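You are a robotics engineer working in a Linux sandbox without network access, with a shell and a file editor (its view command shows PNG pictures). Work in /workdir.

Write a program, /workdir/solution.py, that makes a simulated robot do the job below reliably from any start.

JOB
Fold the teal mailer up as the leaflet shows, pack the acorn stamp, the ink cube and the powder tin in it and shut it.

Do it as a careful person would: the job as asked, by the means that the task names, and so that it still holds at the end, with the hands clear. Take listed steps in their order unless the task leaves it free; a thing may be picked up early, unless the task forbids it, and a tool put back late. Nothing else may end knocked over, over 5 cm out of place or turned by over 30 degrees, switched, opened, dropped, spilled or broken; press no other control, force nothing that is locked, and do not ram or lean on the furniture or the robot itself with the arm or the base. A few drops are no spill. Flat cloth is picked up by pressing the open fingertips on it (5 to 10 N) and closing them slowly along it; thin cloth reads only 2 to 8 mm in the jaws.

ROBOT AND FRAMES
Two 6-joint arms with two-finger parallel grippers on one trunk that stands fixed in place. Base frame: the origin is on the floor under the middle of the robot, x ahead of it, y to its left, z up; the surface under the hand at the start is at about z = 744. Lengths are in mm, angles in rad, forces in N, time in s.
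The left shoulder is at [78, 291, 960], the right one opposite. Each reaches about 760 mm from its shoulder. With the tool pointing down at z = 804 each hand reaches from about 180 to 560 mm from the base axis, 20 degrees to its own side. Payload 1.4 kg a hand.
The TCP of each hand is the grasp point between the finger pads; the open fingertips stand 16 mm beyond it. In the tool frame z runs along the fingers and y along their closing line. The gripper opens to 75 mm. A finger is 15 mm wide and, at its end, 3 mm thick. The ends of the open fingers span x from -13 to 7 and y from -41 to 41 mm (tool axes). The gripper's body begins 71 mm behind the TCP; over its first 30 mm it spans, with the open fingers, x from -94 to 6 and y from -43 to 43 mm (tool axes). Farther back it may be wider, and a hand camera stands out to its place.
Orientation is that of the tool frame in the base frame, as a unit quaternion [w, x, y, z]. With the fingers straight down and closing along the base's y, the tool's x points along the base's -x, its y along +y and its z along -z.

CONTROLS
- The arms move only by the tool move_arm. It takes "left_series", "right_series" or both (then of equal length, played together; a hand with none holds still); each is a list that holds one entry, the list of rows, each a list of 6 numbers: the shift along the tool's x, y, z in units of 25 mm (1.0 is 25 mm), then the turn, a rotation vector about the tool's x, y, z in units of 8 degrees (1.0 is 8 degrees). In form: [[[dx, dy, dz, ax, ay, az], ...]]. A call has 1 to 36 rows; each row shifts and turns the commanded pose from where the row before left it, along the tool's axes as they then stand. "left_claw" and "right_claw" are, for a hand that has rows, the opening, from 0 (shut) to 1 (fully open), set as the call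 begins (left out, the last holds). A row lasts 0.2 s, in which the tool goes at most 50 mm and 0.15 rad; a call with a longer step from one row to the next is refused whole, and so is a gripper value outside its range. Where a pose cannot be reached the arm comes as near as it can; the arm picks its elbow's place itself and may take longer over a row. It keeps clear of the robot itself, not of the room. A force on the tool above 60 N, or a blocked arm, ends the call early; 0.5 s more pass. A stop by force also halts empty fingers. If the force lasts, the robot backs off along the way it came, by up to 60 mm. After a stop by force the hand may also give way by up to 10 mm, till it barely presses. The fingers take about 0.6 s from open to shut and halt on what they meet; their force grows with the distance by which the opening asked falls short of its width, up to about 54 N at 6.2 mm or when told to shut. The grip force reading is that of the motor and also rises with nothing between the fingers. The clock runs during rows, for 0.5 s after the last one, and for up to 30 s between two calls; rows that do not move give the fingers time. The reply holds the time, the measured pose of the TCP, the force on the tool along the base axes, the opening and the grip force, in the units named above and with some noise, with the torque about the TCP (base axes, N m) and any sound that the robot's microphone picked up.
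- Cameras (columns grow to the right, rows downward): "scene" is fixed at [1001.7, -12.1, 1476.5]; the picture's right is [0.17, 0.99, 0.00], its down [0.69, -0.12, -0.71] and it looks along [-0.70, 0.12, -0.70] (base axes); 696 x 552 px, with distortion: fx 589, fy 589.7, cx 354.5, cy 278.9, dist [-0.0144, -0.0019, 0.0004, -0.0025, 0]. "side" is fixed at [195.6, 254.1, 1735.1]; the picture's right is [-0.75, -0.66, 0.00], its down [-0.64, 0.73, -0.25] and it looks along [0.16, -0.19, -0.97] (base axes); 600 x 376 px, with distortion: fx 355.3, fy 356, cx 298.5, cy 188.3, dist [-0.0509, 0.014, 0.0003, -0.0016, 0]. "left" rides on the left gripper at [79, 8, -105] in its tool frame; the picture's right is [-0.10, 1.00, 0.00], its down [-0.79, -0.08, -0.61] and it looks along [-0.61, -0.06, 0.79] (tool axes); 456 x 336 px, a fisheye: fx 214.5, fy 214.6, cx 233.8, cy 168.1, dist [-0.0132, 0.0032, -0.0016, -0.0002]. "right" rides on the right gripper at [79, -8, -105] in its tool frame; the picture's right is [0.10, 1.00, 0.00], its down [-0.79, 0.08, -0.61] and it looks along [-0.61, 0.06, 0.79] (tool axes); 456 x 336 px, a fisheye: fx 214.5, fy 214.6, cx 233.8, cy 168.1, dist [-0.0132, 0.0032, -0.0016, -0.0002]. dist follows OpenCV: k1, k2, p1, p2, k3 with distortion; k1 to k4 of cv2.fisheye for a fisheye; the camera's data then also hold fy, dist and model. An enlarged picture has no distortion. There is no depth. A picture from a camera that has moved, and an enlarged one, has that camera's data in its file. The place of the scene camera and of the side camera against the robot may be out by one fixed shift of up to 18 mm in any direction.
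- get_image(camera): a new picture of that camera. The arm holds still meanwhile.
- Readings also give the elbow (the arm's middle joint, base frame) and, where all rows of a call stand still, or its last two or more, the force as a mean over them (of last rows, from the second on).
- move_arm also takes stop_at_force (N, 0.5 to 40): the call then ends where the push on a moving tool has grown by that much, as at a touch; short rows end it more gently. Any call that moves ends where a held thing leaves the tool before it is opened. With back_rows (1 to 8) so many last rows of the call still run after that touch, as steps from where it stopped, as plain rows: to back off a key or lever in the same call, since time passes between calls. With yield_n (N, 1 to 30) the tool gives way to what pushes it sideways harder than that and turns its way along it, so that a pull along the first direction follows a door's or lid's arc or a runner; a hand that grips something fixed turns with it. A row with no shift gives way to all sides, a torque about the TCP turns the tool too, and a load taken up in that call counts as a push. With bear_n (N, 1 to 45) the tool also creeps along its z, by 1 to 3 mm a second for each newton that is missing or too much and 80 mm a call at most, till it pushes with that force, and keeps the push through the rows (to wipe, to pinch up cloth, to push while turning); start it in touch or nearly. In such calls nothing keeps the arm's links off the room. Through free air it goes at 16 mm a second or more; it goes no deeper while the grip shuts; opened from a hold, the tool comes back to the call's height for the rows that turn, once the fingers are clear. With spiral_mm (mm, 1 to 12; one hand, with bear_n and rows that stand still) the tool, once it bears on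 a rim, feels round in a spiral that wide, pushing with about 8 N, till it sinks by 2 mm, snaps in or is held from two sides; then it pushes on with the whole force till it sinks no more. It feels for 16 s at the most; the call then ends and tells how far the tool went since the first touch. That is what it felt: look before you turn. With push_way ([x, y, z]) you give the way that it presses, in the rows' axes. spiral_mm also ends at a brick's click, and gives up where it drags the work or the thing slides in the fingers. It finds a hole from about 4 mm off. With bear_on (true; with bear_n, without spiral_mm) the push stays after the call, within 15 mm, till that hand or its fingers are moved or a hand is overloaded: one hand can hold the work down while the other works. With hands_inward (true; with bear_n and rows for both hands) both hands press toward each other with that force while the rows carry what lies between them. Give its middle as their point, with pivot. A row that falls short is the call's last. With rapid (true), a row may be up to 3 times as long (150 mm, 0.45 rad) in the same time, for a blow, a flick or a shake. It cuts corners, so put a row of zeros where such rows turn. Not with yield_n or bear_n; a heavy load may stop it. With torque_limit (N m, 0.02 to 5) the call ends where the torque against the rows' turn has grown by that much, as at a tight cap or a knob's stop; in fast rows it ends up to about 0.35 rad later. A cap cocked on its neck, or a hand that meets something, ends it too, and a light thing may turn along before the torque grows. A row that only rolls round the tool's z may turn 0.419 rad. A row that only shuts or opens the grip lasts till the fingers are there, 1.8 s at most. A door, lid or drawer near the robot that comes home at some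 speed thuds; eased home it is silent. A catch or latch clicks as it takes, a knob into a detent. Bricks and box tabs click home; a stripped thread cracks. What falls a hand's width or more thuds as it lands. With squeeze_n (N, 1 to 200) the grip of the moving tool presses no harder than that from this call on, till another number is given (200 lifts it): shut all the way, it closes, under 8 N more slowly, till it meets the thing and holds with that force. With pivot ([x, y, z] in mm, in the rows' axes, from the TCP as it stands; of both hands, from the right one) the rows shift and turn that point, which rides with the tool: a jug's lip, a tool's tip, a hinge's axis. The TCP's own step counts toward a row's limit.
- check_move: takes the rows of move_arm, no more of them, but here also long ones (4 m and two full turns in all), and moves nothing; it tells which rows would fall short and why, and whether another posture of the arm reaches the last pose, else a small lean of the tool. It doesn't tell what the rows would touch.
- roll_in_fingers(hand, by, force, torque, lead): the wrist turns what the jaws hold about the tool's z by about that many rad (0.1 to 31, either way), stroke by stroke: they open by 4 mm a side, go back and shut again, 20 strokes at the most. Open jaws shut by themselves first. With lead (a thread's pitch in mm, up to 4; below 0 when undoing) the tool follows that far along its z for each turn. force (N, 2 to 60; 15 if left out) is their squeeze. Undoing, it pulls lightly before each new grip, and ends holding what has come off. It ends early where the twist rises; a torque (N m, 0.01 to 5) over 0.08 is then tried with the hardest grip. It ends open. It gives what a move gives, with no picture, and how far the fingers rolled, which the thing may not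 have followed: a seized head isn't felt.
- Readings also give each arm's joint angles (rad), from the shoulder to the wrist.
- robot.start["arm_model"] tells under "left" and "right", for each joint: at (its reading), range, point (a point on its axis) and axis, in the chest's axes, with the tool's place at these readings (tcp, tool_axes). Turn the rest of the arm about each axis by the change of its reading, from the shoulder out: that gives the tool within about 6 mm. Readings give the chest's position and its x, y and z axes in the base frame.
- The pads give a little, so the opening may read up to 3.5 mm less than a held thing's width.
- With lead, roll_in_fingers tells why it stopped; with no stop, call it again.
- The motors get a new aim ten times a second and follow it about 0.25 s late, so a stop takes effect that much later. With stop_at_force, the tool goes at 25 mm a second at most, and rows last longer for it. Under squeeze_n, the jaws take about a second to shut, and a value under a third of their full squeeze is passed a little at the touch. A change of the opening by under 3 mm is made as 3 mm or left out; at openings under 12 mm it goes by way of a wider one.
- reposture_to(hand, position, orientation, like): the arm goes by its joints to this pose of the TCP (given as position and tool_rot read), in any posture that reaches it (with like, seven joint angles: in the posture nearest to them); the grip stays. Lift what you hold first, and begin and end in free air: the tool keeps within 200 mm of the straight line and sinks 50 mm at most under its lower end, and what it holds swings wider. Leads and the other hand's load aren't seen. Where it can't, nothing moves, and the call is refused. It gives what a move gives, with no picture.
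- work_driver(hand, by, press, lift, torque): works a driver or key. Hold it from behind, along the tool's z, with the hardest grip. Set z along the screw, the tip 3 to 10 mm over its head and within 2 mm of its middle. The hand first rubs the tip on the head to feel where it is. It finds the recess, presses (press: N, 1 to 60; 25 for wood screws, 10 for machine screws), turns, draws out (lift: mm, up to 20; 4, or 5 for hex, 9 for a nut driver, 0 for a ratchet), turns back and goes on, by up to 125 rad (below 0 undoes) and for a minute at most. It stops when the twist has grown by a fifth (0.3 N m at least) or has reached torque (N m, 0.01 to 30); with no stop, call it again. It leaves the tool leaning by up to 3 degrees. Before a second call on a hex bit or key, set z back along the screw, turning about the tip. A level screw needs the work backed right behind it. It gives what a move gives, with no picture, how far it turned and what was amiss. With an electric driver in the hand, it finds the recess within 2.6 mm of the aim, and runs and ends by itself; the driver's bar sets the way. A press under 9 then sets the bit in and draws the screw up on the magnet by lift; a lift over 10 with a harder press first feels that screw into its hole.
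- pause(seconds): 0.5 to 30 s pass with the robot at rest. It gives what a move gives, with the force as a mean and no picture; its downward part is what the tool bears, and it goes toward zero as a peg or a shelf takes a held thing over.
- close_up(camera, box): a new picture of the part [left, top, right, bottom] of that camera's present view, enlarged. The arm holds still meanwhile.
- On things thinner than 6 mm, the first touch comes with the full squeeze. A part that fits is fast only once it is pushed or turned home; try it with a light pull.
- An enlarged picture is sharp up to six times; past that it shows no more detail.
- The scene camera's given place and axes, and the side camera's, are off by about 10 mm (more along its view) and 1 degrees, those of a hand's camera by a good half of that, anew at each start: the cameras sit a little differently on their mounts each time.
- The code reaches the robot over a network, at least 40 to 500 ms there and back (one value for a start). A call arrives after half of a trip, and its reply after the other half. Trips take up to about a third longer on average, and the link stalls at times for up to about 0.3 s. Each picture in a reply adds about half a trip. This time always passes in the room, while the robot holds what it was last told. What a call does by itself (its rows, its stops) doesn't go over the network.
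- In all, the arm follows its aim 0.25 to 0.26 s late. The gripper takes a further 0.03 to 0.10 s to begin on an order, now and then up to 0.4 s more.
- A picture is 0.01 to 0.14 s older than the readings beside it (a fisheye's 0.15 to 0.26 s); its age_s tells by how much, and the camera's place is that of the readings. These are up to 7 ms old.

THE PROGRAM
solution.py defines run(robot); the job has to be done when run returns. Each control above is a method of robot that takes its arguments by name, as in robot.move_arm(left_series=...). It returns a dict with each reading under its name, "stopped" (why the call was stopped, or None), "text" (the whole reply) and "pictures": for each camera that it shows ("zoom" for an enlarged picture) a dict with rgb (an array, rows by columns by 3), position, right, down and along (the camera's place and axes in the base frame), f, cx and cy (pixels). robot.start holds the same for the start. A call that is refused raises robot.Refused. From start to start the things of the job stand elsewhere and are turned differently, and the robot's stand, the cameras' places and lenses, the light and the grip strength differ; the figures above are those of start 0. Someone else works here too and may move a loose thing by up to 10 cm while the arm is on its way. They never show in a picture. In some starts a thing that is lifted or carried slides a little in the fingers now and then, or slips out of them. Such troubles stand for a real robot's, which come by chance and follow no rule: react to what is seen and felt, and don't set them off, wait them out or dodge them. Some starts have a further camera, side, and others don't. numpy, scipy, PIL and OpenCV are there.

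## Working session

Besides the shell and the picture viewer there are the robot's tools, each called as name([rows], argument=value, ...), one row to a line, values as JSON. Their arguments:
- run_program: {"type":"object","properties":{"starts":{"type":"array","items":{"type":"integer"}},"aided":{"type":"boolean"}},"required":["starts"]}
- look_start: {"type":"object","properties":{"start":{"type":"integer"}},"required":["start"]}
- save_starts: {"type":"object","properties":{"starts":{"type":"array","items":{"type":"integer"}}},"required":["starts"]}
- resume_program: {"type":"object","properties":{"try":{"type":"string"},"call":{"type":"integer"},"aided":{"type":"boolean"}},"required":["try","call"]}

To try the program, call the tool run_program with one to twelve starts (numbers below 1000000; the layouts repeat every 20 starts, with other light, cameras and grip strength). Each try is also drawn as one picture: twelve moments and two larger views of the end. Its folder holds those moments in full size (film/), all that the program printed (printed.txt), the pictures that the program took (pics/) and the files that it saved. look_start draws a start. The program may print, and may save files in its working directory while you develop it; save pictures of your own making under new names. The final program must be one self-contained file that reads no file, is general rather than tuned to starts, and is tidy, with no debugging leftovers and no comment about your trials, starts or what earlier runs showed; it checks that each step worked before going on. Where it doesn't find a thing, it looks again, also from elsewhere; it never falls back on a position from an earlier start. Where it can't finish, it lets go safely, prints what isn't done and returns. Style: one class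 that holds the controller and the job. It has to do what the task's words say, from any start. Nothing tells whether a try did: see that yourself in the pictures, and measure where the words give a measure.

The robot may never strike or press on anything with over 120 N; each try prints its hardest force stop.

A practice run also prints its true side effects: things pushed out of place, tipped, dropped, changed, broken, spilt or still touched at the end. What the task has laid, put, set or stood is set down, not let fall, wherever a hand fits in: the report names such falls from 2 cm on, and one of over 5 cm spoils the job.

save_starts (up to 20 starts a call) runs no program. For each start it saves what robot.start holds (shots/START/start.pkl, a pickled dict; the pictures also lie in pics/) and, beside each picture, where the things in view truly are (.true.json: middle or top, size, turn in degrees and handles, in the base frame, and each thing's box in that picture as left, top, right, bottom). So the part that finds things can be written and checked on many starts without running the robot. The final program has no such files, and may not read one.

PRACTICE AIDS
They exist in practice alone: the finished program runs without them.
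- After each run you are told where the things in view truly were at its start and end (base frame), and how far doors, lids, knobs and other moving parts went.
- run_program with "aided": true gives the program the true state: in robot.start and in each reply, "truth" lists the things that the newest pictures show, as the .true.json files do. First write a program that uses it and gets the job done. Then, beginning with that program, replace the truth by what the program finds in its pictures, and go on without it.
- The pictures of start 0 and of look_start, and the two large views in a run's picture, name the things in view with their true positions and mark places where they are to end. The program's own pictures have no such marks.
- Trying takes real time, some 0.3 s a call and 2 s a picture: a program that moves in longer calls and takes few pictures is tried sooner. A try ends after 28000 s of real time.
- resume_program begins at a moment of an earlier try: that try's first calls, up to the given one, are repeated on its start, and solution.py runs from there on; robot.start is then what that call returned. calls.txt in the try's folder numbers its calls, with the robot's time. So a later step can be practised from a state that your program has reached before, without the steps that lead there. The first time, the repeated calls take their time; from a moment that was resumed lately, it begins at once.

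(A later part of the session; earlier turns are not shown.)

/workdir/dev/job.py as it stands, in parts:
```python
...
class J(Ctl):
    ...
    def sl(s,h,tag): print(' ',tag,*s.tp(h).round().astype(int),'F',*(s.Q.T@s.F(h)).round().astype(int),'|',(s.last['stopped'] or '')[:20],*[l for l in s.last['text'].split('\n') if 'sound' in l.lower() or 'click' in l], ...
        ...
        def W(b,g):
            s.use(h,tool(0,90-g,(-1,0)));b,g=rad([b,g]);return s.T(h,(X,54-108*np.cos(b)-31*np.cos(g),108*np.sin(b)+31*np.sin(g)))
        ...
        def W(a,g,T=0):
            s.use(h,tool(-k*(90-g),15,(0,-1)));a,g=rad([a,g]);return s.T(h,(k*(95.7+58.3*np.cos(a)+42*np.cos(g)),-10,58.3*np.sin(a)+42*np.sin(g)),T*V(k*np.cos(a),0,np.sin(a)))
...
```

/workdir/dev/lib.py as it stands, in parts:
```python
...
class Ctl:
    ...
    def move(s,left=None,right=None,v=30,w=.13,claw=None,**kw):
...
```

```bash
cd /workdir && cat dev/job.py
```

```text
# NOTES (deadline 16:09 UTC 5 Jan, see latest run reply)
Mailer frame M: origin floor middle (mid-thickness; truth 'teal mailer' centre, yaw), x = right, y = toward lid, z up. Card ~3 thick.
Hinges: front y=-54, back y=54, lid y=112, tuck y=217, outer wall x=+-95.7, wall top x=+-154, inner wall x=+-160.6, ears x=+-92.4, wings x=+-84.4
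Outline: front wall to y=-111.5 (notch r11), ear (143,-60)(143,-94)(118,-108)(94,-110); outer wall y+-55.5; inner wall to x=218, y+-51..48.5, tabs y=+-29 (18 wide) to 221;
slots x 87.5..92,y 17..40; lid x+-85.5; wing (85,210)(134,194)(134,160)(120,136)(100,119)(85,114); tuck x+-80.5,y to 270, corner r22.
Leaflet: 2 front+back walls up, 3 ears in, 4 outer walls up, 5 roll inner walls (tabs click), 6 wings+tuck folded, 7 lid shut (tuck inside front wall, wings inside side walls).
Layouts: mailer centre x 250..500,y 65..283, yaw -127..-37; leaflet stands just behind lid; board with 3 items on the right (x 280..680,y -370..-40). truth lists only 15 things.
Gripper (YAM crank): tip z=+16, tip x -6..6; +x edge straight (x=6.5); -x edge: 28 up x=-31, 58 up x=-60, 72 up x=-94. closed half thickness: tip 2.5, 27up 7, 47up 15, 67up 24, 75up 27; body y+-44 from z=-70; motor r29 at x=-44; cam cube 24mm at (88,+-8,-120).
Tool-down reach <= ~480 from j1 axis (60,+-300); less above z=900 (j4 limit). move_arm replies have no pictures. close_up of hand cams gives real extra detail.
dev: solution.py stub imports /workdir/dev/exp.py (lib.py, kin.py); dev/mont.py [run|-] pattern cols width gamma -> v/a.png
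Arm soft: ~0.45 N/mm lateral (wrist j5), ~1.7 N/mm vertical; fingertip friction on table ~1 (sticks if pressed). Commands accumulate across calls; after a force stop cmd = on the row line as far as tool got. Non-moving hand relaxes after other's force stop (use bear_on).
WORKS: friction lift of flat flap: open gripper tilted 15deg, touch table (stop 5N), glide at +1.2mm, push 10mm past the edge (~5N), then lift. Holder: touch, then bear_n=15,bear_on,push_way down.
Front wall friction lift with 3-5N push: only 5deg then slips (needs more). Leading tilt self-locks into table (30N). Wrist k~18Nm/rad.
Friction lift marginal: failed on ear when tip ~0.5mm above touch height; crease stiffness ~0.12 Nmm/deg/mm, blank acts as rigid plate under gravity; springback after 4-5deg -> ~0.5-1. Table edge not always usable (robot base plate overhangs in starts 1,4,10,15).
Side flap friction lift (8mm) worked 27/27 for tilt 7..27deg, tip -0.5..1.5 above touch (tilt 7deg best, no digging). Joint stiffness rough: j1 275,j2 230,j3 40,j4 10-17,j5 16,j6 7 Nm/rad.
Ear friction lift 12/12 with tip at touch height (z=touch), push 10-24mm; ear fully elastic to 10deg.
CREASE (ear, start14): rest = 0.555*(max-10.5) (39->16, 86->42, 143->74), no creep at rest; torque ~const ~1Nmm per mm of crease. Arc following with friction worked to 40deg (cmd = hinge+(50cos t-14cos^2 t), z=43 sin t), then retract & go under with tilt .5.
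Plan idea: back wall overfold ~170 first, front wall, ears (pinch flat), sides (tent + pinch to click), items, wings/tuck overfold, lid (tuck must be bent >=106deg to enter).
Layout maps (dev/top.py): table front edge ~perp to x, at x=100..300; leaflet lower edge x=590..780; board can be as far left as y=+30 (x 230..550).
Front wall friction lift WORKS with 11-15N push in line with holder (40N), using compliance feed-forward c.loaded(); 7N fails. Self-collision check acts on COMMANDED pose (~10-15mm margin), reported only in text ("out of reach ... would meet the other arm"), 'stopped' stays None.
from lib import *
rad=np.radians;TIP=np.array([0,0,16.]);V=lambda *a:np.array(a,float);Z=V(0,0,1)
def tool(lx,ly,cam): return frame([np.tan(rad(lx)),np.tan(rad(ly)),-1],x=[*cam,0])
class J(Ctl):
    def __init__(s,robot):
        super().__init__(robot);s.done=[];s.locate();s.R={};s.tip={}
    def locate(s):
        s.image('scene');s.C,s.Q=s.M();s.C[2]=s.start['truth'][0]['centre'][2]
    def use(s,h,R,tip=TIP): s.R[h]=R;s.tip[h]=tip
    def T(s,h,p,F=None):
        R=s.Q@s.R[h];P=s.C+s.Q@np.array(p,float)
        return (P-R@s.tip[h],R) if F is None else s.loaded(h,P-R@s.tip[h],R,s.Q@np.array(F,float),P)
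    def tp(s,h): p,R=s.pose(h);return s.Q.T@(p+R@s.tip[h]-s.C)
    def to(s,h,*P,**k): return s.move(**{h:[s.T(h,p) for p in P]},**k)
    def sl(s,h,tag): print(' ',tag,*s.tp(h).round().astype(int),'F',*(s.Q.T@s.F(h)).round().astype(int),'|',(s.last['stopped'] or '')[:20],*[l for l in s.last['text'].split('\n') if 'sound' in l.lower() or 'click' in l],end='');s.ang()
    def pic(s,p=(0,0,40),r=170): s.zoom('side',s.C+s.Q@V(*p),r,'c')
    def touch(s,h):
        z=s.tp(h)[2];s.rel(h,[0,0,-z-1],v=6);c=-1
        for _ in range(8):
            z=s.tp(h)[2];s.rel(h,[0,0,-3]);c-=3
            if z-s.tp(h)[2]<1.3: break
        z=s.tp(h)[2];return z+.15*(z-c)
    def hold(s,h,x,y,n=30,ly=0,z=60,lx=35,cam=(1,0),F=(0,0)):
        k=1 if h=='right' else -1
        s.use(h,tool(-lx*k,ly,(k*cam[0],cam[1])));s.to(h,(x,y,z),(x,y,15),claw=0);z=s.touch(h);s.held=V(x,y,z)
        s.move(**{h:[s.T(h,s.held,V(*F,-n)*t) for t in(.3,.6,1)]},v=12);s.sl(h,'hold')
    def unhold(s,h,d=40): s.to(h,s.held,v=15);s.to(h,s.held+d*Z)
    def park(s,*hs):
        s.move(**{h:[(V(300,400 if h=='left' else -300,950),tool(0,0,(-1,0)))] for h in hs})
    def pad(s,h,R,u,claw):
        s.use(h,R,TIP+V(0,-37.5*claw*np.sign(R[:2,1]@u),0))
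    def needle(s,h,E,u,cam,r,ang,push,lift,tilt=8):
        s.pad(h,tool(tilt*u[0],tilt*u[1],cam),u,.7);E=V(*E,0);u=V(*u,0)
        s.to(h,E-11*u+60*Z,E-11*u+12*Z,claw=.7);E[2]=z=s.touch(h)
        s.move(**{h:[s.T(h,E-11*u+3*Z),s.T(h,E-9*u,-4*Z),s.T(h,E,-4*Z+7*u),s.T(h,E,push*u-2*Z)]},v=6);s.sl(h,'push %.1f'%z)
        P=[]
        for t in rad(np.arange(2,ang+1,2)):
            d=u*np.cos(t)-Z*np.sin(t);n=u*np.sin(t)+Z*np.cos(t)
            P.append(s.T(h,E+r*u-r*d,push*d+lift*n))
        for p in P[:10],P[10:]: s.move(**{h:p},v=8);s.sl(h,'up')
        s.to(h,E+r*u-(r+12)*d,v=15);s.sl(h,'off');return z
    def sweep(s,h,O,u,r,a,b,deep,lift,R=None,gap=0,**k):
        """O hinge point, u way from the flat edge to the hinge, r edge radius"""
        O=V(*O,0);u=V(*u,0);P=[]
        for t in np.linspace(a,b,int(abs(a-b)/8)+2):
            t=rad(t);d=u*np.cos(t)-Z*np.sin(t);n=u*np.sin(t)+Z*np.cos(t)
            f=s.R[h][:,2];f=unit(u*(f@u)+Z*f[2])
            p=O-(r+gap)*d+deep*(f if f@n<0 else d)-1.5*n
            P.append(s.T(h,p,lift*n+lift*max(0,np.cos(t))*d))
        s.move(**{h:P},v=15,**k);s.sl(h,b)
    def front0(s):
        h='left';s.park(*H);s.hold('right',30,85,30,5)
        s.needle(h,(-45,-111.5),(0,1),(-1,0),165.5,56,8,2)
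    def front1(s):
        h='left';X=-45;s.pad(h,tool(0,28,(-1,0)),(0,1),.6)
        s.sweep(h,(X,54),(0,1),165.5,56,14,0,0,gap=14,claw=.6)
        s.sweep(h,(X,54),(0,1),165.5,14,56,26,2)
        def W(b,g):
            s.use(h,tool(0,90-g,(-1,0)));b,g=rad([b,g]);return s.T(h,(X,54-108*np.cos(b)-31*np.cos(g),108*np.sin(b)+31*np.sin(g)))
        s.move(left=[W(62,62)]*4,claw=0);s.sl(h,'pinch')
        s.move(left=[W(b,g) for b,g in zip(np.linspace(60,28,5),np.linspace(62,80,5))],v=15);s.sl(h,'half');s.unhold('right',30);s.to('right',(200,30,120))
        s.move(left=[W(b,g) for b,g in zip(np.linspace(24,0,4),np.linspace(82,90,4))]+[W(0,g) for g in(100,110,120,100,80,65)],v=15);s.sl(h,'flat')
        s.move(left=[s.cmd[h]]*3,claw=.4)
    def front2(s):
        h='left';X=-45;s.locate()
        s.pad(h,tool(22,10,(-1,0)),(0,1),.4);s.to(h,(X,-88,62),(X,-95,35));s.hold('right',50,35,30,0)
        for a,b in (55,135),(135,170),(170,178): s.sweep(h,(X,-54),(0,1),57.5,a,b,16,4)
        s.sweep(h,(X,-54),(0,1),57.5,170,70,16,0);s.to(h,(X,-75,100));s.sl(h,'done')
    def back1(s):
        h='left';s.unhold('right');s.locate();s.hold('right',50,-20,30,12)
        s.use(h,tool(15,0,(1,0)));s.to(h,(-180,0,110),(-175,210,35),(-107,210,25),claw=0)
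        s.sweep(h,(-100,54),(0,-1),151,18,100,25,2);s.sweep(h,(-100,54),(0,-1),151,100,40,25,0)
    def back2(s):
        h='left';s.unhold('right');s.hold('right',170,0,40)
        s.sweep(h,(-100,54),(0,-1),151,40,125,25,2)
        P=lambda x,r,t,f:s.T(h,(x,54+r*np.cos(rad(t)),3+r*np.sin(rad(t))),-f*Z)
        s.move(left=[P(-70,100,130,2),P(-60,48,135,4)],v=10);s.sl(h,'slid')
        for t,f in (145,15),(155,25),(162,27): s.move(left=[P(-60,48,t,f)],v=6);s.sl(h,t)
        s.pic();s.image('right','r')
        s.move(left=[P(-60,48,135,4),P(-70,100,130,2)],v=12)
        s.sweep(h,(-100,54),(0,-1),151,125,62,25,0);s.to(h,(-190,125,105));s.sl(h,'done');s.image('right','r');s.unhold('right')
    def ears(s,k):
        h,o=H[::-1] if k>0 else H
        s.use(h,tool(-25*k,0,(-k,-.45)));s.to(h,(200*k,-20,110),claw=0);s.locate();s.hold(o,-35*k,-8,30,8,z=80)
        for j in -1,1:
            P=[]
            for t in np.linspace(-60,163,20):
                s.use(h,tool(-k*np.interp(t,[30,120],[35,25]),np.interp(t,[0,140],[0,18 if j>0 else 0]),(-k,-.45)));t=rad(t)
                e=V(k*np.cos(t),-j*np.sin(t),0);n=V(-k*np.sin(t),-j*np.cos(t),0)
                P.append(s.T(h,V(92.4*k,57*j,22)+37*e-5*n,2*n))
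            s.use(h,tool(-35*k,0,(-k,-.45)));s.to(h,(175*k,0,70),(175*k,105*j,30),(125*k,105*j,22))
            s.move(**{h:P},v=12);s.sl(h,'ear');s.move(**{h:P[:10:-1]},v=15);s.to(h,(150*k,10*j,40));s.sl(h,'off')
        s.image(h,'h')
        if k<0: s.unhold(o,80)
    def side1(s,k):
        h,o=H[::-1] if k>0 else H
        if k<0: s.locate();s.hold(o,-15*k,-8,30,8,z=80)
        s.use(h,tool(0,0,(0,-1)));s.to(h,(230*k,-8,80))
        for tilt,push in (8,8),(13,8),(4,7):
            s.needle(h,(218*k,-8),(-k,0),(0,-1),64,66,push,1.6,tilt)
            if sum(s.truth[h+n]['now'] for n in(' outer wall',' wall top',' inner wall'))>9: break
        s.pad(h,tool(-25*k,12,(0,-1)),(-k,0),.6)
        s.sweep(h,(154*k,-10),(-k,0),64,66,24,15,0,gap=18,claw=.6)
        s.sweep(h,(154*k,-10),(-k,0),64,28,62,22,1.6)
        def W(a,g,T=0):
            s.use(h,tool(-k*(90-g),15,(0,-1)));a,g=rad([a,g]);return s.T(h,(k*(95.7+58.3*np.cos(a)+42*np.cos(g)),-10,58.3*np.sin(a)+42*np.sin(g)),T*V(k*np.cos(a),0,np.sin(a)))
        s.move(**{h:[W(3,65)]*4},claw=0);s.sl(h,'pinch')
        for A in [(8,70,7),(8,90,7)],[(8,110,7),(10,132,7)],[(30,130,5),(55,128,3),(78,126,2),(100,125,2)],[(75,115),(50,105)]: s.move(**{h:[W(*a) for a in A]},v=10);s.sl(h,A[-1])
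        s.move(**{h:[s.cmd[h]]*3},claw=.5);s.rel(h,s.cmd[h][1][:,2]*-40);s.sl(h,'off')
    def nudge(s,k):
        h,o=H[::-1] if k>0 else H
        s.use(h,tool(-25*k,0,(-k,-.45)));s.to(h,(170*k,-60,45),(130*k,-110,45),(75*k,-105,42));s.to(h,(75*k,-52,42),v=12);s.sl(h,'nudge')
        s.to(h,(75*k,-90,42),(150*k,-100,60),(200*k,0,80));s.use(h,tool(-30*k,12,(-k,-.45)));s.to(h,(190*k,160,80),(105*k,160,85))
        s.sweep(h,(100*k,54),(0,-1),151,50,98,25,1);s.sweep(h,(100*k,54),(0,-1),151,98,70,25,0);s.to(h,(200*k,110,100),(200*k,-10,80));s.sl(h,'nudged')
    def side3(s,k):
        h,o=H[::-1] if k>0 else H
        s.pad(h,tool(-35*k,15,(0,-1)),(-k,0),.7);s.to(h,(230*k,-10,120),(215*k,-10,42),claw=.7)
        for t,c,x,z in (35,.7,140,42),(35,.7,118,42),(35,.7,98,42),(20,.65,98,35),(10,.56,98,28),(3,.42,98,20),(0,.28,97,15),(0,.18,97,15),(0,0,97,15):
            s.pad(h,tool(-t*k,15,(0,-1)),(-k,0),max(c,.13));s.to(h,(x*k,-10,z),v=8,claw=c);s.sl(h,s.last[h+'_finger_gap'])
            if t in(20,3): s.image(h,'h')
        s.image(h,'h')
        s.move(**{h:[s.cmd[h]]*2},claw=.4);s.rel(h,s.cmd[h][1][:,2]*-70);s.to(h,(200*k,-30,100));s.sl(h,'off');s.image(h,'h');s.unhold(o,80)
def run(robot):
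    stages(resume(robot,J),'front0 front1 front2 back1 back2 ears:-1 ears:1 nudge:1 side1:1 side3:1'.split())
```

```bash
cd /workdir && cat dev/lib.py dev/kin.py && cat dev/dry.py && cat solution.py dev/exp.py && ls runs | tail -5
```

```text
import numpy as np, cv2, pickle, os
from kin import *
np.set_printoptions(precision=1,suppress=True,linewidth=200)
def unit(v): v=np.array(v,float); return v/np.linalg.norm(v)
def frame(z,x=None,y=None):
    z=unit(z)
    if x is not None: x=unit(np.array(x,float)-z*np.dot(x,z)); y=np.cross(z,x)
    else: y=unit(np.array(y,float)-z*np.dot(y,z)); x=np.cross(y,z)
    return np.column_stack([x,y,z])
def project(c,P):
    P=np.atleast_2d(P)-c['position']
    x,y,z=P@c['right'],P@c['down'],P@c['along']
    m=c.get('model');d=c.get('dist')
    if m=='fisheye':
        r=np.hypot(x,y)+1e-9;t=np.arctan2(r,z);t2=t*t
        k=t*(1+t2*(d[0]+t2*(d[1]+t2*(d[2]+t2*d[3]))))/r
        a,b=x*k,y*k
    else:
        a,b=x/z,y/z
        if m=='radial':
            r2=a*a+b*b;k=1+r2*(d[0]+r2*(d[1]+r2*d[4]))
            a,b=a*k+2*d[2]*a*b+d[3]*(r2+2*a*a),b*k+d[2]*(r2+2*b*b)+2*d[3]*a*b
    return np.column_stack([c['f']*a+c['cx'],c.get('fy',c['f'])*b+c['cy']])
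H=('left','right')
class Blocked(Exception): pass
class Ctl:
    def __init__(s,robot,start=None):
        s.r=robot;st=start or robot.start;s.start=st;s.last=dict(robot.start)
        s.arm={h:Arm(st['arm_model'][h],np.array(st['chest position'])) for h in H}
        s.cmd={h:s.pose(h) for h in H};s.n=0;s.truth={};s.note(robot.start);s.ns=0;s.log=[]
    def __getstate__(s):
        d=dict(s.__dict__);d.pop('r');return d
    def note(s,r):
        for k,v in r.items():
            if k!='pictures': s.last[k]=v
        for t in r.get('truth') or []: s.truth[t['name'].replace('teal mailer','').strip()]=t
    def call(s,name,**k):
        r=getattr(s.r,name)(**k);s.n+=1;s.note(r);return r
    def pose(s,h): return np.array(s.last[h+'_position']),quat(s.last[h+'_tool_rot'])
    def q(s,h): return np.array(s.last[h+'_joint angles'])[[0,1,3,4,5,6]]
    def F(s,h): return np.array(s.last[h+'_force'])
    def interp(s,h,way,v,w):
        p,R=s.cmd[h];out=[];base=s.arm[h].pt[0]
        def split(p,R):
            a=np.cross([0,0,-1],R[:,2]);n=np.linalg.norm(a);a=a/max(n,1e-9)*np.arctan2(n,-R[2,2])
            x=rotv(-a)@R[:,0];nat=np.arctan2(*(p-base)[1::-1])+np.pi
            return a,nat+(np.arctan2(x[1],x[0])-nat+np.pi)%(2*np.pi)-np.pi
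        for p1,R1 in way:
            p1=np.array(p1,float);R1=R if R1 is None else R1
            (a,r),(a1,r1)=split(p,R),split(p1,R1)
            n=max(1,int(np.ceil(max(np.linalg.norm(p1-p)/v,1.1*np.hypot(np.linalg.norm(a1-a),r1-r)/w)-1e-6)))
            for t in np.arange(1,n+1)/n:
                out.append((p+(p1-p)*t,rotv(a+(a1-a)*t)@rotv([0,0,r+(r1-r)*t])@np.diag([1.,-1,-1])))
            p,R=p1,R1
        return out
    def move(s,left=None,right=None,v=30,w=.13,claw=None,**kw):
        paths={h:s.interp(h,x,v,w) for h,x in(('left',left),('right',right)) if x is not None}
        n=max(map(len,paths.values()))
        for h,P in paths.items():
            P+=[P[-1]]*(n-len(P))
            q=s.q(h);bad=0
            for p,R in P:
                q,e=s.arm[h].ik(p,R,q);bad=max(bad,e)
            if bad>1: print('!! unreachable',h,round(bad,1),np.round(q,2).tolist())
        for i in range(0,n,36):
            a=dict(kw)
            for h,P in paths.items():
                p,R=s.cmd[h];rows=[]
                for p1,R1 in P[i:i+36]:
                    rows.append(np.r_[R.T@(p1-p)/25,np.degrees(logr(R.T@R1))/8].tolist());p,R=p1,R1
                a[h+'_series']=[rows];s.cmd[h]=(p,R)
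                if claw is not None: a[h+'_claw']=claw[h] if isinstance(claw,dict) else claw
            r=s.call('move_arm',**a)
            s.log.append((dict(s.cmd),{k:v for k,v in r.items() if k not in('pictures','truth')},list(paths),kw))
            for l in r['text'].split('\n'):
                if 'out of reach' in l: print('!!',s.n,l[:10],l[55:230]);raise Blocked()
            if r['stopped']:
                for h in paths: s.cmd[h]=s.pose(h)
                break
        return r
    def go(s,h,p,R=None,**k): return s.move(**{h:[(p,R)]},**k)
    def rel(s,h,d,**k): return s.go(h,s.cmd[h][0]+np.array(d,float),**k)
    def show(s,h,tag=''):
        p,R=s.pose(h)
        print(f'[{s.n}] {tag} t={s.last["clock"]}',h,p,'err',p-s.cmd[h][0],np.degrees(logr(R@s.cmd[h][1].T)),'F',s.F(h),'gap',s.last[h+'_finger_gap'],s.last['stopped'] or '')
    def cam(s,name):
        c=s.start['pictures'][name]
        if name in H:
            p0,R0=np.array(s.start[name+'_position']),quat(s.start[name+'_tool_rot']);p,R=s.pose(name);Q=R@R0.T
            c=dict(c,position=p+Q@(c['position']-p0),right=Q@c['right'],down=Q@c['down'],along=Q@c['along'])
        return c
    def zoom(s,name,P,rad,tag=None):
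        c=s.cam(name);u,v=project(c,P)[0];r=rad*c['f']/np.linalg.norm(P-c['position'])
        hh,ww=c['rgb'].shape[:2];a=r*ww/hh
        b=[int(max(0,u-a)),int(max(0,v-r)),int(min(ww,u+a)),int(min(hh,v+r))]
        z=s.call('close_up',camera=name,box=b)['pictures']['zoom']
        if tag: s.save(z,tag)
        return z
    def image(s,name,tag=None):
        z=s.call('get_image',camera=name)['pictures'][name]
        if tag: s.save(z,tag)
        return z
    def save(s,z,tag):
        s.ns+=1;cv2.imwrite(f's{s.ns:03d}_{tag}.png',z['rgb'][:,:,::-1])
        pickle.dump((z,dict(s.last)),open(f's{s.ns:03d}_{tag}.pkl','wb'))
    def M(s):
        t=s.truth[''];a=np.radians(t['yaw'])
        return np.array(t['centre'],float),rotv([0,0,a])
    def ang(s,full=False):
        d={''.join(w[0] for w in k.split()):round(t['now']) for k,t in s.truth.items() if 'now' in t}
        t=s.truth[''];d.update(zip(['X','Y','Z','yaw','tilt'],map(round,t['centre']+[t['yaw'],t['tilt']])))
        old={} if full else getattr(s,'old',{});ch={k:v for k,v in d.items() if abs(v-old.get(k,0))>1};s.old={**old,**ch}
        print('',*[f'{k}={v}' for k,v in ch.items()])
    K=np.array([280,280,280,14.5,12,8.])*1000
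    def loaded(s,h,p,R,F,at=None):
        """command that leaves the tool at p,R while it pushes with F at point at"""
        q,e=s.arm[h].ik(p,R,s.q(h));p0,R0,J=s.arm[h].jac(q)
        F=np.array(F,float);T=np.cross((at if at is not None else p)-p,F)
        p1,R1=s.arm[h].fk(q+J.T@np.r_[F,T]/s.K)
        return p+p1-p0,R1@R0.T@R

def resume(robot,cls):
    import glob
    if not robot.start.get('clock'): return cls(robot)
    for f in sorted(glob.glob('/workdir/runs/*/ck_*_%s.pkl'%robot.start['clock']))[::-1]:
        d=pickle.load(open(f,'rb'))
        if np.abs(np.subtract(d['last']['left_position'],robot.start['left_position'])).max()<1:
            c=cls.__new__(cls);c.__dict__.update(d);c.r=robot;c.log=[];c.note(robot.start);return c
    raise SystemExit('no checkpoint')
def stages(c,names):
    for n in names:
        if n in c.done: continue
        print('==',n,'from call',c.n);a=n.split(':')
        try: getattr(c,a[0])(*map(int,a[1:]))
        except Blocked: c.pic(r=260);break
        c.done.append(n)
        c.call('pause',seconds=.5);c.ang(True)
        d=c.__getstate__();d['log']=[];pickle.dump(d,open(f'ck_{c.n}_{c.last["clock"]}.pkl','wb'))
    print('== end at call',c.n);pickle.dump((c.log,c.arm),open('log.pkl','wb'))
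import numpy as np
from scipy.spatial.transform import Rotation as Rot

def rotv(v): return Rot.from_rotvec(v).as_matrix()
def logr(R): return Rot.from_matrix(R).as_rotvec()
def quat(q): return Rot.from_quat([q[1],q[2],q[3],q[0]]).as_matrix()
def axrot(a,t):
    K=np.array([[0,-a[2],a[1]],[a[2],0,-a[0]],[-a[1],a[0],0]])
    return np.eye(3)+np.sin(t)*K+(1-np.cos(t))*K@K
class Arm:
    def __init__(s,m,chest):
        i=[0,1,3,4,5,6]
        s.at=np.array(m['at'])[i];s.rng=np.array(m['range'])[i]
        s.pt=np.array(m['point'])[i]+chest;s.ax=np.array(m['axis'])[i];s.ax/=np.linalg.norm(s.ax,axis=1)[:,None]
        s.tcp=np.array(m['tcp'])+chest
        s.R0=Rot.from_matrix(np.array(m['tool_axes']).T).as_matrix()
    def fk(s,q,full=False):
        R=np.eye(3);t=np.zeros(3);P=[];A=[]
        for k in range(6):
            P.append(R@s.pt[k]+t);A.append(R@s.ax[k])
            Q=axrot(s.ax[k],q[k]-s.at[k])
            t=t+R@(s.pt[k]-Q@s.pt[k]);R=R@Q
        p=R@s.tcp+t
        if full: return p,R@s.R0,np.array(P),np.array(A)
        return p,R@s.R0
    def jac(s,q):
        p,R,P,A=s.fk(q,True)
        return p,R,np.vstack([np.cross(A,p-P).T,A.T])
    def ik(s,p,R,q,n=40):
        q=np.array(q,float)
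        for _ in range(n):
            p0,R0,J=s.jac(q)
            e=np.r_[p-p0,200*logr(R@R0.T)];J[3:]*=200
            if np.linalg.norm(e)<.05: break
            d=np.linalg.solve(J.T@J+100*np.eye(6),J.T@e)
            d*=min(1,.5/np.abs(d).max())
            q=np.clip(q+d,s.rng[:,0],s.rng[:,1])
        p0,R0=s.fk(q)
        return q,np.linalg.norm(np.r_[p-p0,200*logr(R@R0.T)])
"""offline kinematic dry run: dry.py x y yaw [stages]"""
import sys,io,contextlib,traceback
from lib import *
import col
def frames(A,q):
    p,R,P,X=A.fk(q,True)
    X=X*np.sign([1,X[1]@np.cross([0,0,1],P[1]-P[0]),1,1,X[4]@(P[4]-P[3]),1])[:,None]
    fr=lambda o,a,b:(o,np.column_stack([unit(a),b,np.cross(unit(a),b)]))
    return [fr(P[1],P[2]-P[1],X[1]),fr(P[2],P[3]-P[2],X[1]),fr(P[3],X[4],X[1]),(p,R)]
class Fake:
    Refused=ValueError
    def __init__(s,x,y,yaw,z=737):
        s.start=pickle.load(open('/workdir/shots/14/start.pkl','rb'));s.z=z;s.warn=[]
        s.start['truth']=[dict(name='teal mailer',centre=[x,y,z],yaw=yaw,tilt=0)]+[dict(name=n,now=0) for n in ['front wall','back wall','lid','tuck flap']+[a+b for a in('left ','right ') for b in('lid wing','front ear','back ear','outer wall','wall top','inner wall')]]
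        s.A={h:Arm(s.start['arm_model'][h],np.array(s.start['chest position'])) for h in H}
        s.P={h:(np.array(s.start[h+'_position']),quat(s.start[h+'_tool_rot'])) for h in H}
        s.q={h:s.A[h].at for h in H};s.g={h:75 for h in H}
    def rep(s,stop=None):
        r=dict(s.start,stopped=stop,text='')
        for h in H:
            r[h+'_position']=s.P[h][0]+[0,0,max(0,s.z-min((s.P[h][0]+s.P[h][1]@[0,y*s.g[h]/2,16])[2] for y in(-1,1)))];r[h+'_tool_rot']=np.roll(Rot.from_matrix(s.P[h][1]).as_quat(),1);r[h+'_joint angles']=np.insert(s.q[h],2,0);r[h+'_finger_gap']=s.g[h]
        return r
    def move_arm(s,**k):
        hs=[h for h in H if h+'_series' in k];stop=None;w=dict(ik=0,arm=99,plate=99,table=99,j=9)
        for h in hs: s.g[h]=75*k.get(h+'_claw',s.g[h]/75)
        for i in range(len(k[hs[0]+'_series'][0])):
            for h in hs:
                r=np.array(k[h+'_series'][0][i]);p,R=s.P[h];s.P[h]=p+R@r[:3]*25,R@rotv(np.radians(r[3:]*8))
                assert np.linalg.norm(r[:3])<=2 and np.radians(np.linalg.norm(r[3:])*8)<=.15
                s.q[h],e=s.A[h].ik(*s.P[h],s.q[h])
                if e>w['ik']: w['ik']=e;w['q']=h[0]+str(np.round(s.q[h],2).tolist())
                if 'stop_at_force' in k and min((s.P[h][0]+s.P[h][1]@[0,y*s.g[h]/2,16])[2] for y in(-1,1))<s.z+3: stop='touch'
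            S={h:col.spheres(frames(s.A[h],s.q[h]),6,s.g[h]) for h in H}
            d=col.pairs(*S.values())[:10,:10]
            if d.min()<w['arm']: w['arm']=d.min();w['pair']=tuple(map(int,np.unravel_index(d.argmin(),d.shape)))
            for h in hs:
                P,r=S[h];w['plate']=min(w['plate'],(np.hypot(np.maximum(P[3:,:,0]-160,0),np.maximum(np.abs(P[3:,:,2]-835)-35,0))-r[3:]).min(),(np.linalg.norm(P[4:,:,:2]-s.A[h].pt[0,:2],axis=-1)-r[4:]).min()-65)
                w['table']=min(w['table'],(P[3:10,:,2]-r[3:10]).min()-s.z)
            if stop: break
        m=[f'ik {w["ik"]:.0f} {w["q"]}']*bool(w['ik']>1) if 'q' in w else []
        m+=[f'arm {w["arm"]:.0f} {w.get("pair")}']*bool(w['arm']<15)+[f'{n} {w[n]:.0f}' for n in('plate','table') if w[n]<10]
        if m: s.warn.append(' '.join(f'{f.name}:{f.lineno}' for f in traceback.extract_stack() if ('job' in f.filename or 't_' in f.filename) and f.name not in('to','run'))+'  '+', '.join(m))
        return s.rep(stop)
    def __getattr__(s,n): return lambda **k:dict(s.rep(),pictures=dict(s.start['pictures'],zoom=s.start['pictures']['scene']))
if __name__=='__main__':
    import exp as job
    os.makedirs('/tmp/dry',exist_ok=True);os.chdir('/tmp/dry')
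    for a in sys.argv[1:]:
        f=Fake(*map(float,a.split(',')))
        with contextlib.redirect_stdout(io.StringIO()): job.run(f)
        print('##',a);print('\n'.join(f.warn))
import sys
sys.path.insert(0,'/workdir/dev')
from exp import run
from job import run
033_start14
034_start14
035_start14
036_start14
037_start14
```

View /workdir/v/leaf.png

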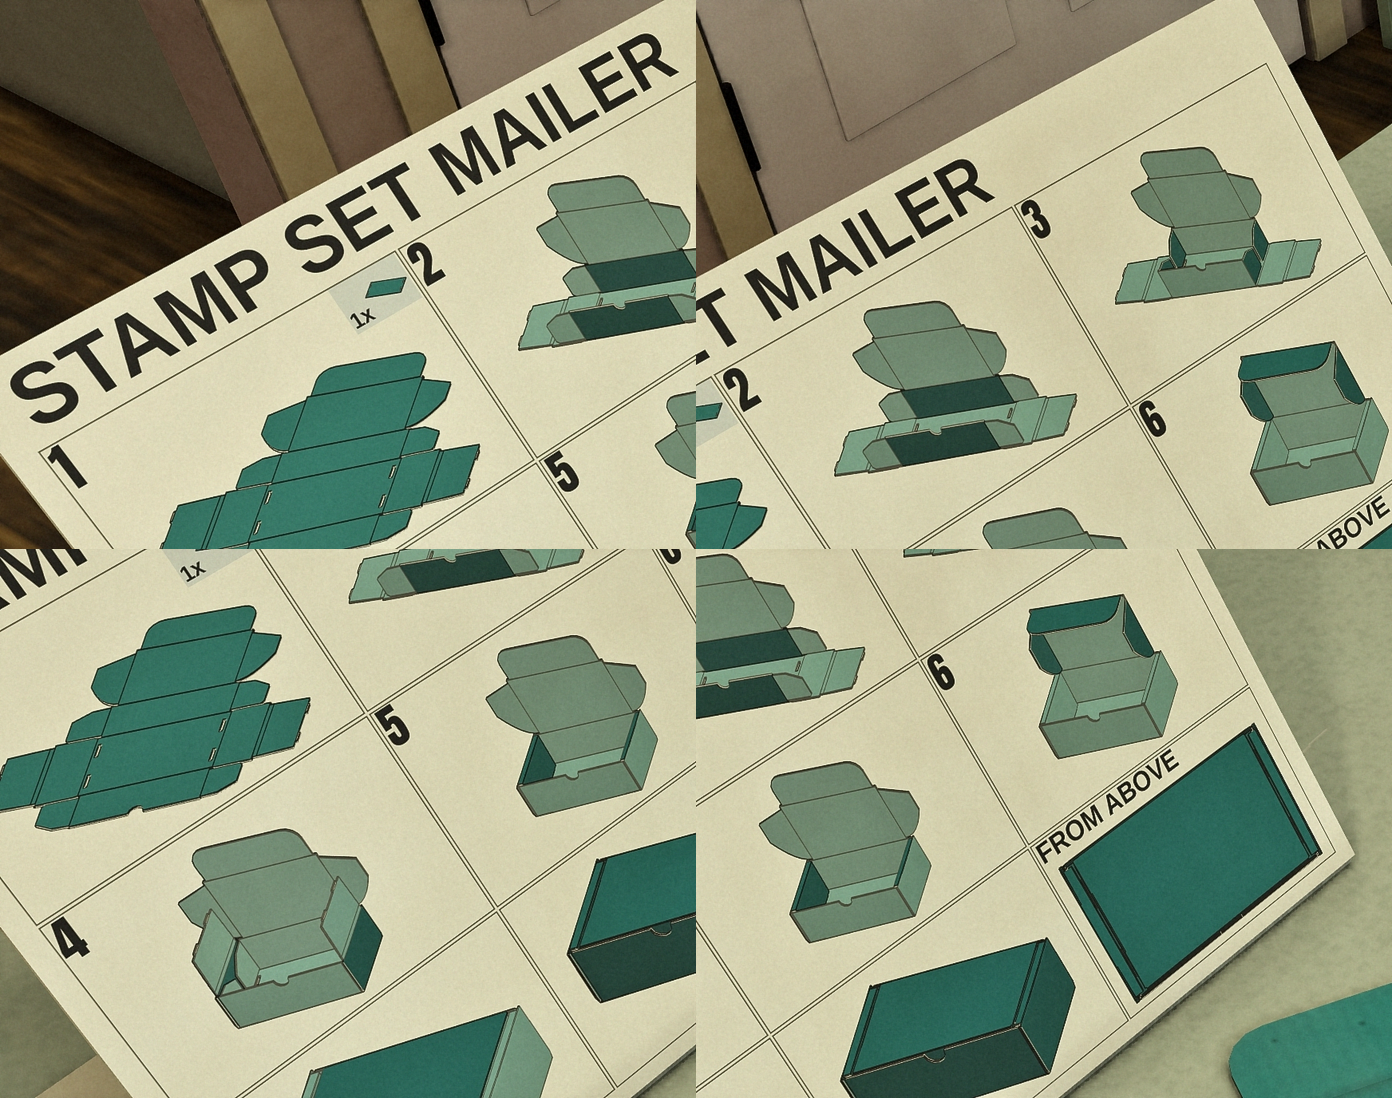

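View /workdir/start0/pics/000_scene.png

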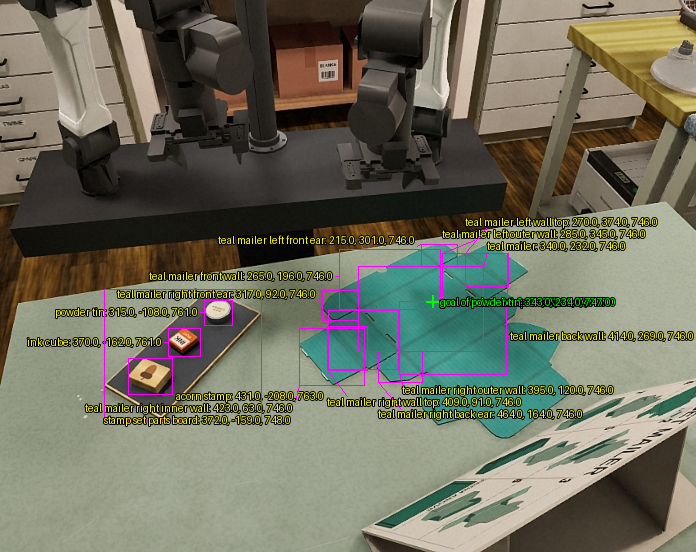

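```bash
cd /workdir && ls runs/037_start14 runs/037_start14/film; cat runs/037_start14/printed.txt | tail -50; cat dev/mont.py; cat dev/l
```

```text
runs/037_start14:
calls.txt
ck_130_253.4.pkl
ck_141_281.9.pkl
ck_162_306.5.pkl
film
film.png
log.pkl
pics
printed.txt
s006_h.pkl
s006_h.png
s007_h.pkl
s007_h.png
s008_h.pkl
s008_h.png
s009_h.pkl
s009_h.png
solution.py

runs/037_start14/film:
00_214s.png
01_228s.png
02_228s.png
03_241s.png
04_256s.png
05_256s.png
06_272s.png
07_272s.png
08_288s.png
09_304s.png
10_304s.png
11_307s.png
== side1:1 from call 112
  push -1.5 210 -8 -1 F 10 -4 3 | 
  up 208 -8 19 F 8 1 -1 |  row=2 rwt=7 riw=7
  up 177 -8 54 F 6 -5 4 |  row=0 rwt=22 riw=47
  off 184 -8 67 F -1 2 -2 |  rwt=7 riw=19
  24 222 -10 19 F -1 0 1 | 
  155 119 -11 18 F 3 -2 2 |  rwt=23 riw=140
  80 162 -11 42 F 0 2 -1 |  rwt=11 riw=78
  pinch 162 -12 45 F 3 -3 7 |  rwt=2 riw=82
  (60, 110) 118 -12 93 F 6 -5 -1 |  row=49 rwt=9 riw=56
  (30, 103) 141 -12 70 F -3 4 0 |  row=21 riw=76
  off 128 -18 106 F 1 0 -2 |  riw=73
 fw=73 rfe=86 row=21 bw=65 rwt=9 lfe=86 rbe=82 riw=73 lbe=82 X=372 Y=121 Z=737 yaw=-82
== side2:1 from call 130
  102 89 -12 46 F 7 -2 4 |  rfe=122 row=98 rbe=108
  40 134 -10 26 F -1 -1 1 |  rfe=86 row=48 rbe=82
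  nudge 81 -82 40 F 2 -11 1 |  row=41 riw=83
  98 101 66 127 F -2 13 -3 |  row=43 bw=87 riw=73 l=2 rlw=13
  70 99 113 117 F 1 -5 0 |  bw=80 rlw=2 tf=-2
  nudged 199 -11 78 F 0 3 -2 | 
 fw=74 rfe=86 row=42 bw=80 rwt=10 lfe=86 rbe=82 riw=73 lbe=82 rlw=2 tf=-2 X=372 Y=120 Z=737 yaw=-82
== side3:1 from call 141
  52.8 139 -11 34 F 3 -3 3 |  rfe=104 row=71 rwt=14 rbe=85 riw=98
  52.8 117 -10 36 F 1 0 2 |  rfe=86 row=77 riw=94
  52.8 100 -9 37 F 2 -2 0 |  row=81 rwt=12 rbe=87 riw=90
  48.8 97 -9 35 F 3 -3 2 |  rfe=88 row=86 rwt=14 riw=102
  42.9 96 -9 29 F 2 -3 2 |  row=88 rwt=16 rbe=89 riw=116
  31.5 95 -9 26 F 3 -4 9 |  rfe=90 row=90 rwt=22 riw=124
  25.1 93 -9 24 F 2 -4 16 |  rwt=29
  18.1 94 -9 24 F 3 -5 15 |  rwt=40
  9.9 96 -9 23 F 4 -5 14 |  fw=76 rwt=52
  off 200 -31 98 F -2 3 -1 |  rfe=86 row=49 rwt=24 rbe=82 riw=73
 fw=76 rfe=86 row=49 bw=79 rwt=24 lfe=86 rbe=82 riw=73 lbe=82 rlw=2 tf=-2 X=372 Y=120 Z=737 yaw=-82
== end at call 162
import sys,glob,cv2,numpy as np,os
# usage: mont.py [run|-] [pattern] [cols] [width] [gamma]
a=sys.argv[1:]+[None]*5
run=sorted(glob.glob('/workdir/runs/*'),key=lambda x:int(os.path.basename(x).split('_')[0]))[-1] if a[0] in(None,'-') else glob.glob(f'/workdir/runs/{a[0]}_*')[0]
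fs=sorted(f for p in (a[1] or 's*').split(',') for f in glob.glob(f'{run}/{p}.png'));cols=int(a[2] or 3);W=int(a[3] or 520);g=float(a[4] or .75)
ims=[]
for f in fs:
    im=cv2.imread(f);k=min(W/im.shape[1],W*.78/im.shape[0]);im=cv2.resize(im,None,fx=k,fy=k,interpolation=cv2.INTER_AREA if k<1 else cv2.INTER_CUBIC)
    im=(255*(im/255)**g).astype('u1');o=np.zeros((int(W*.78)+1,W+1,3),'u1');o[:im.shape[0],:im.shape[1]]=im
    cv2.putText(o,os.path.basename(f)[:-4],(3,14),0,.5,(0,0,255),2);ims.append(o)
cols=min(cols,len(ims))
while len(ims)%cols: ims.append(0*ims[0])
cv2.imwrite('/workdir/v/a.png',np.vstack([np.hstack(ims[i:i+cols]) for i in range(0,len(ims),cols)]));print(run,len(fs))
#!/bin/bash
cd /workdir; d=$(ls -d runs/* | sort -t/ -k2 -n | tail -1); head -${1:-30} $d/printed.txt | cut -c1-170; python dev/mont.py - 's*' ${2:-4} ${3:-420} 2>&1 | tail -1
```

```bash
cd /workdir/dev && python - <<'E'
s=open('job.py').read()
a=s.index("        for A in [(8,70,7)");b=s.index("\n",a)
s=s[:a]+"        for A in [(6,70,8),(6,90,8)],[(6,112,9)],[(30,112,5),(50,112,3),(75,112,2)],[(55,100),(36,86)]: s.move(**{h:[W(*a) for a in A]},v=10);s.sl(h,A[-1])"+s[b:]
open('job.py','w').write(s)
E
python dry.py 374,121,-84
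```

```text
## 374,121,-84
```

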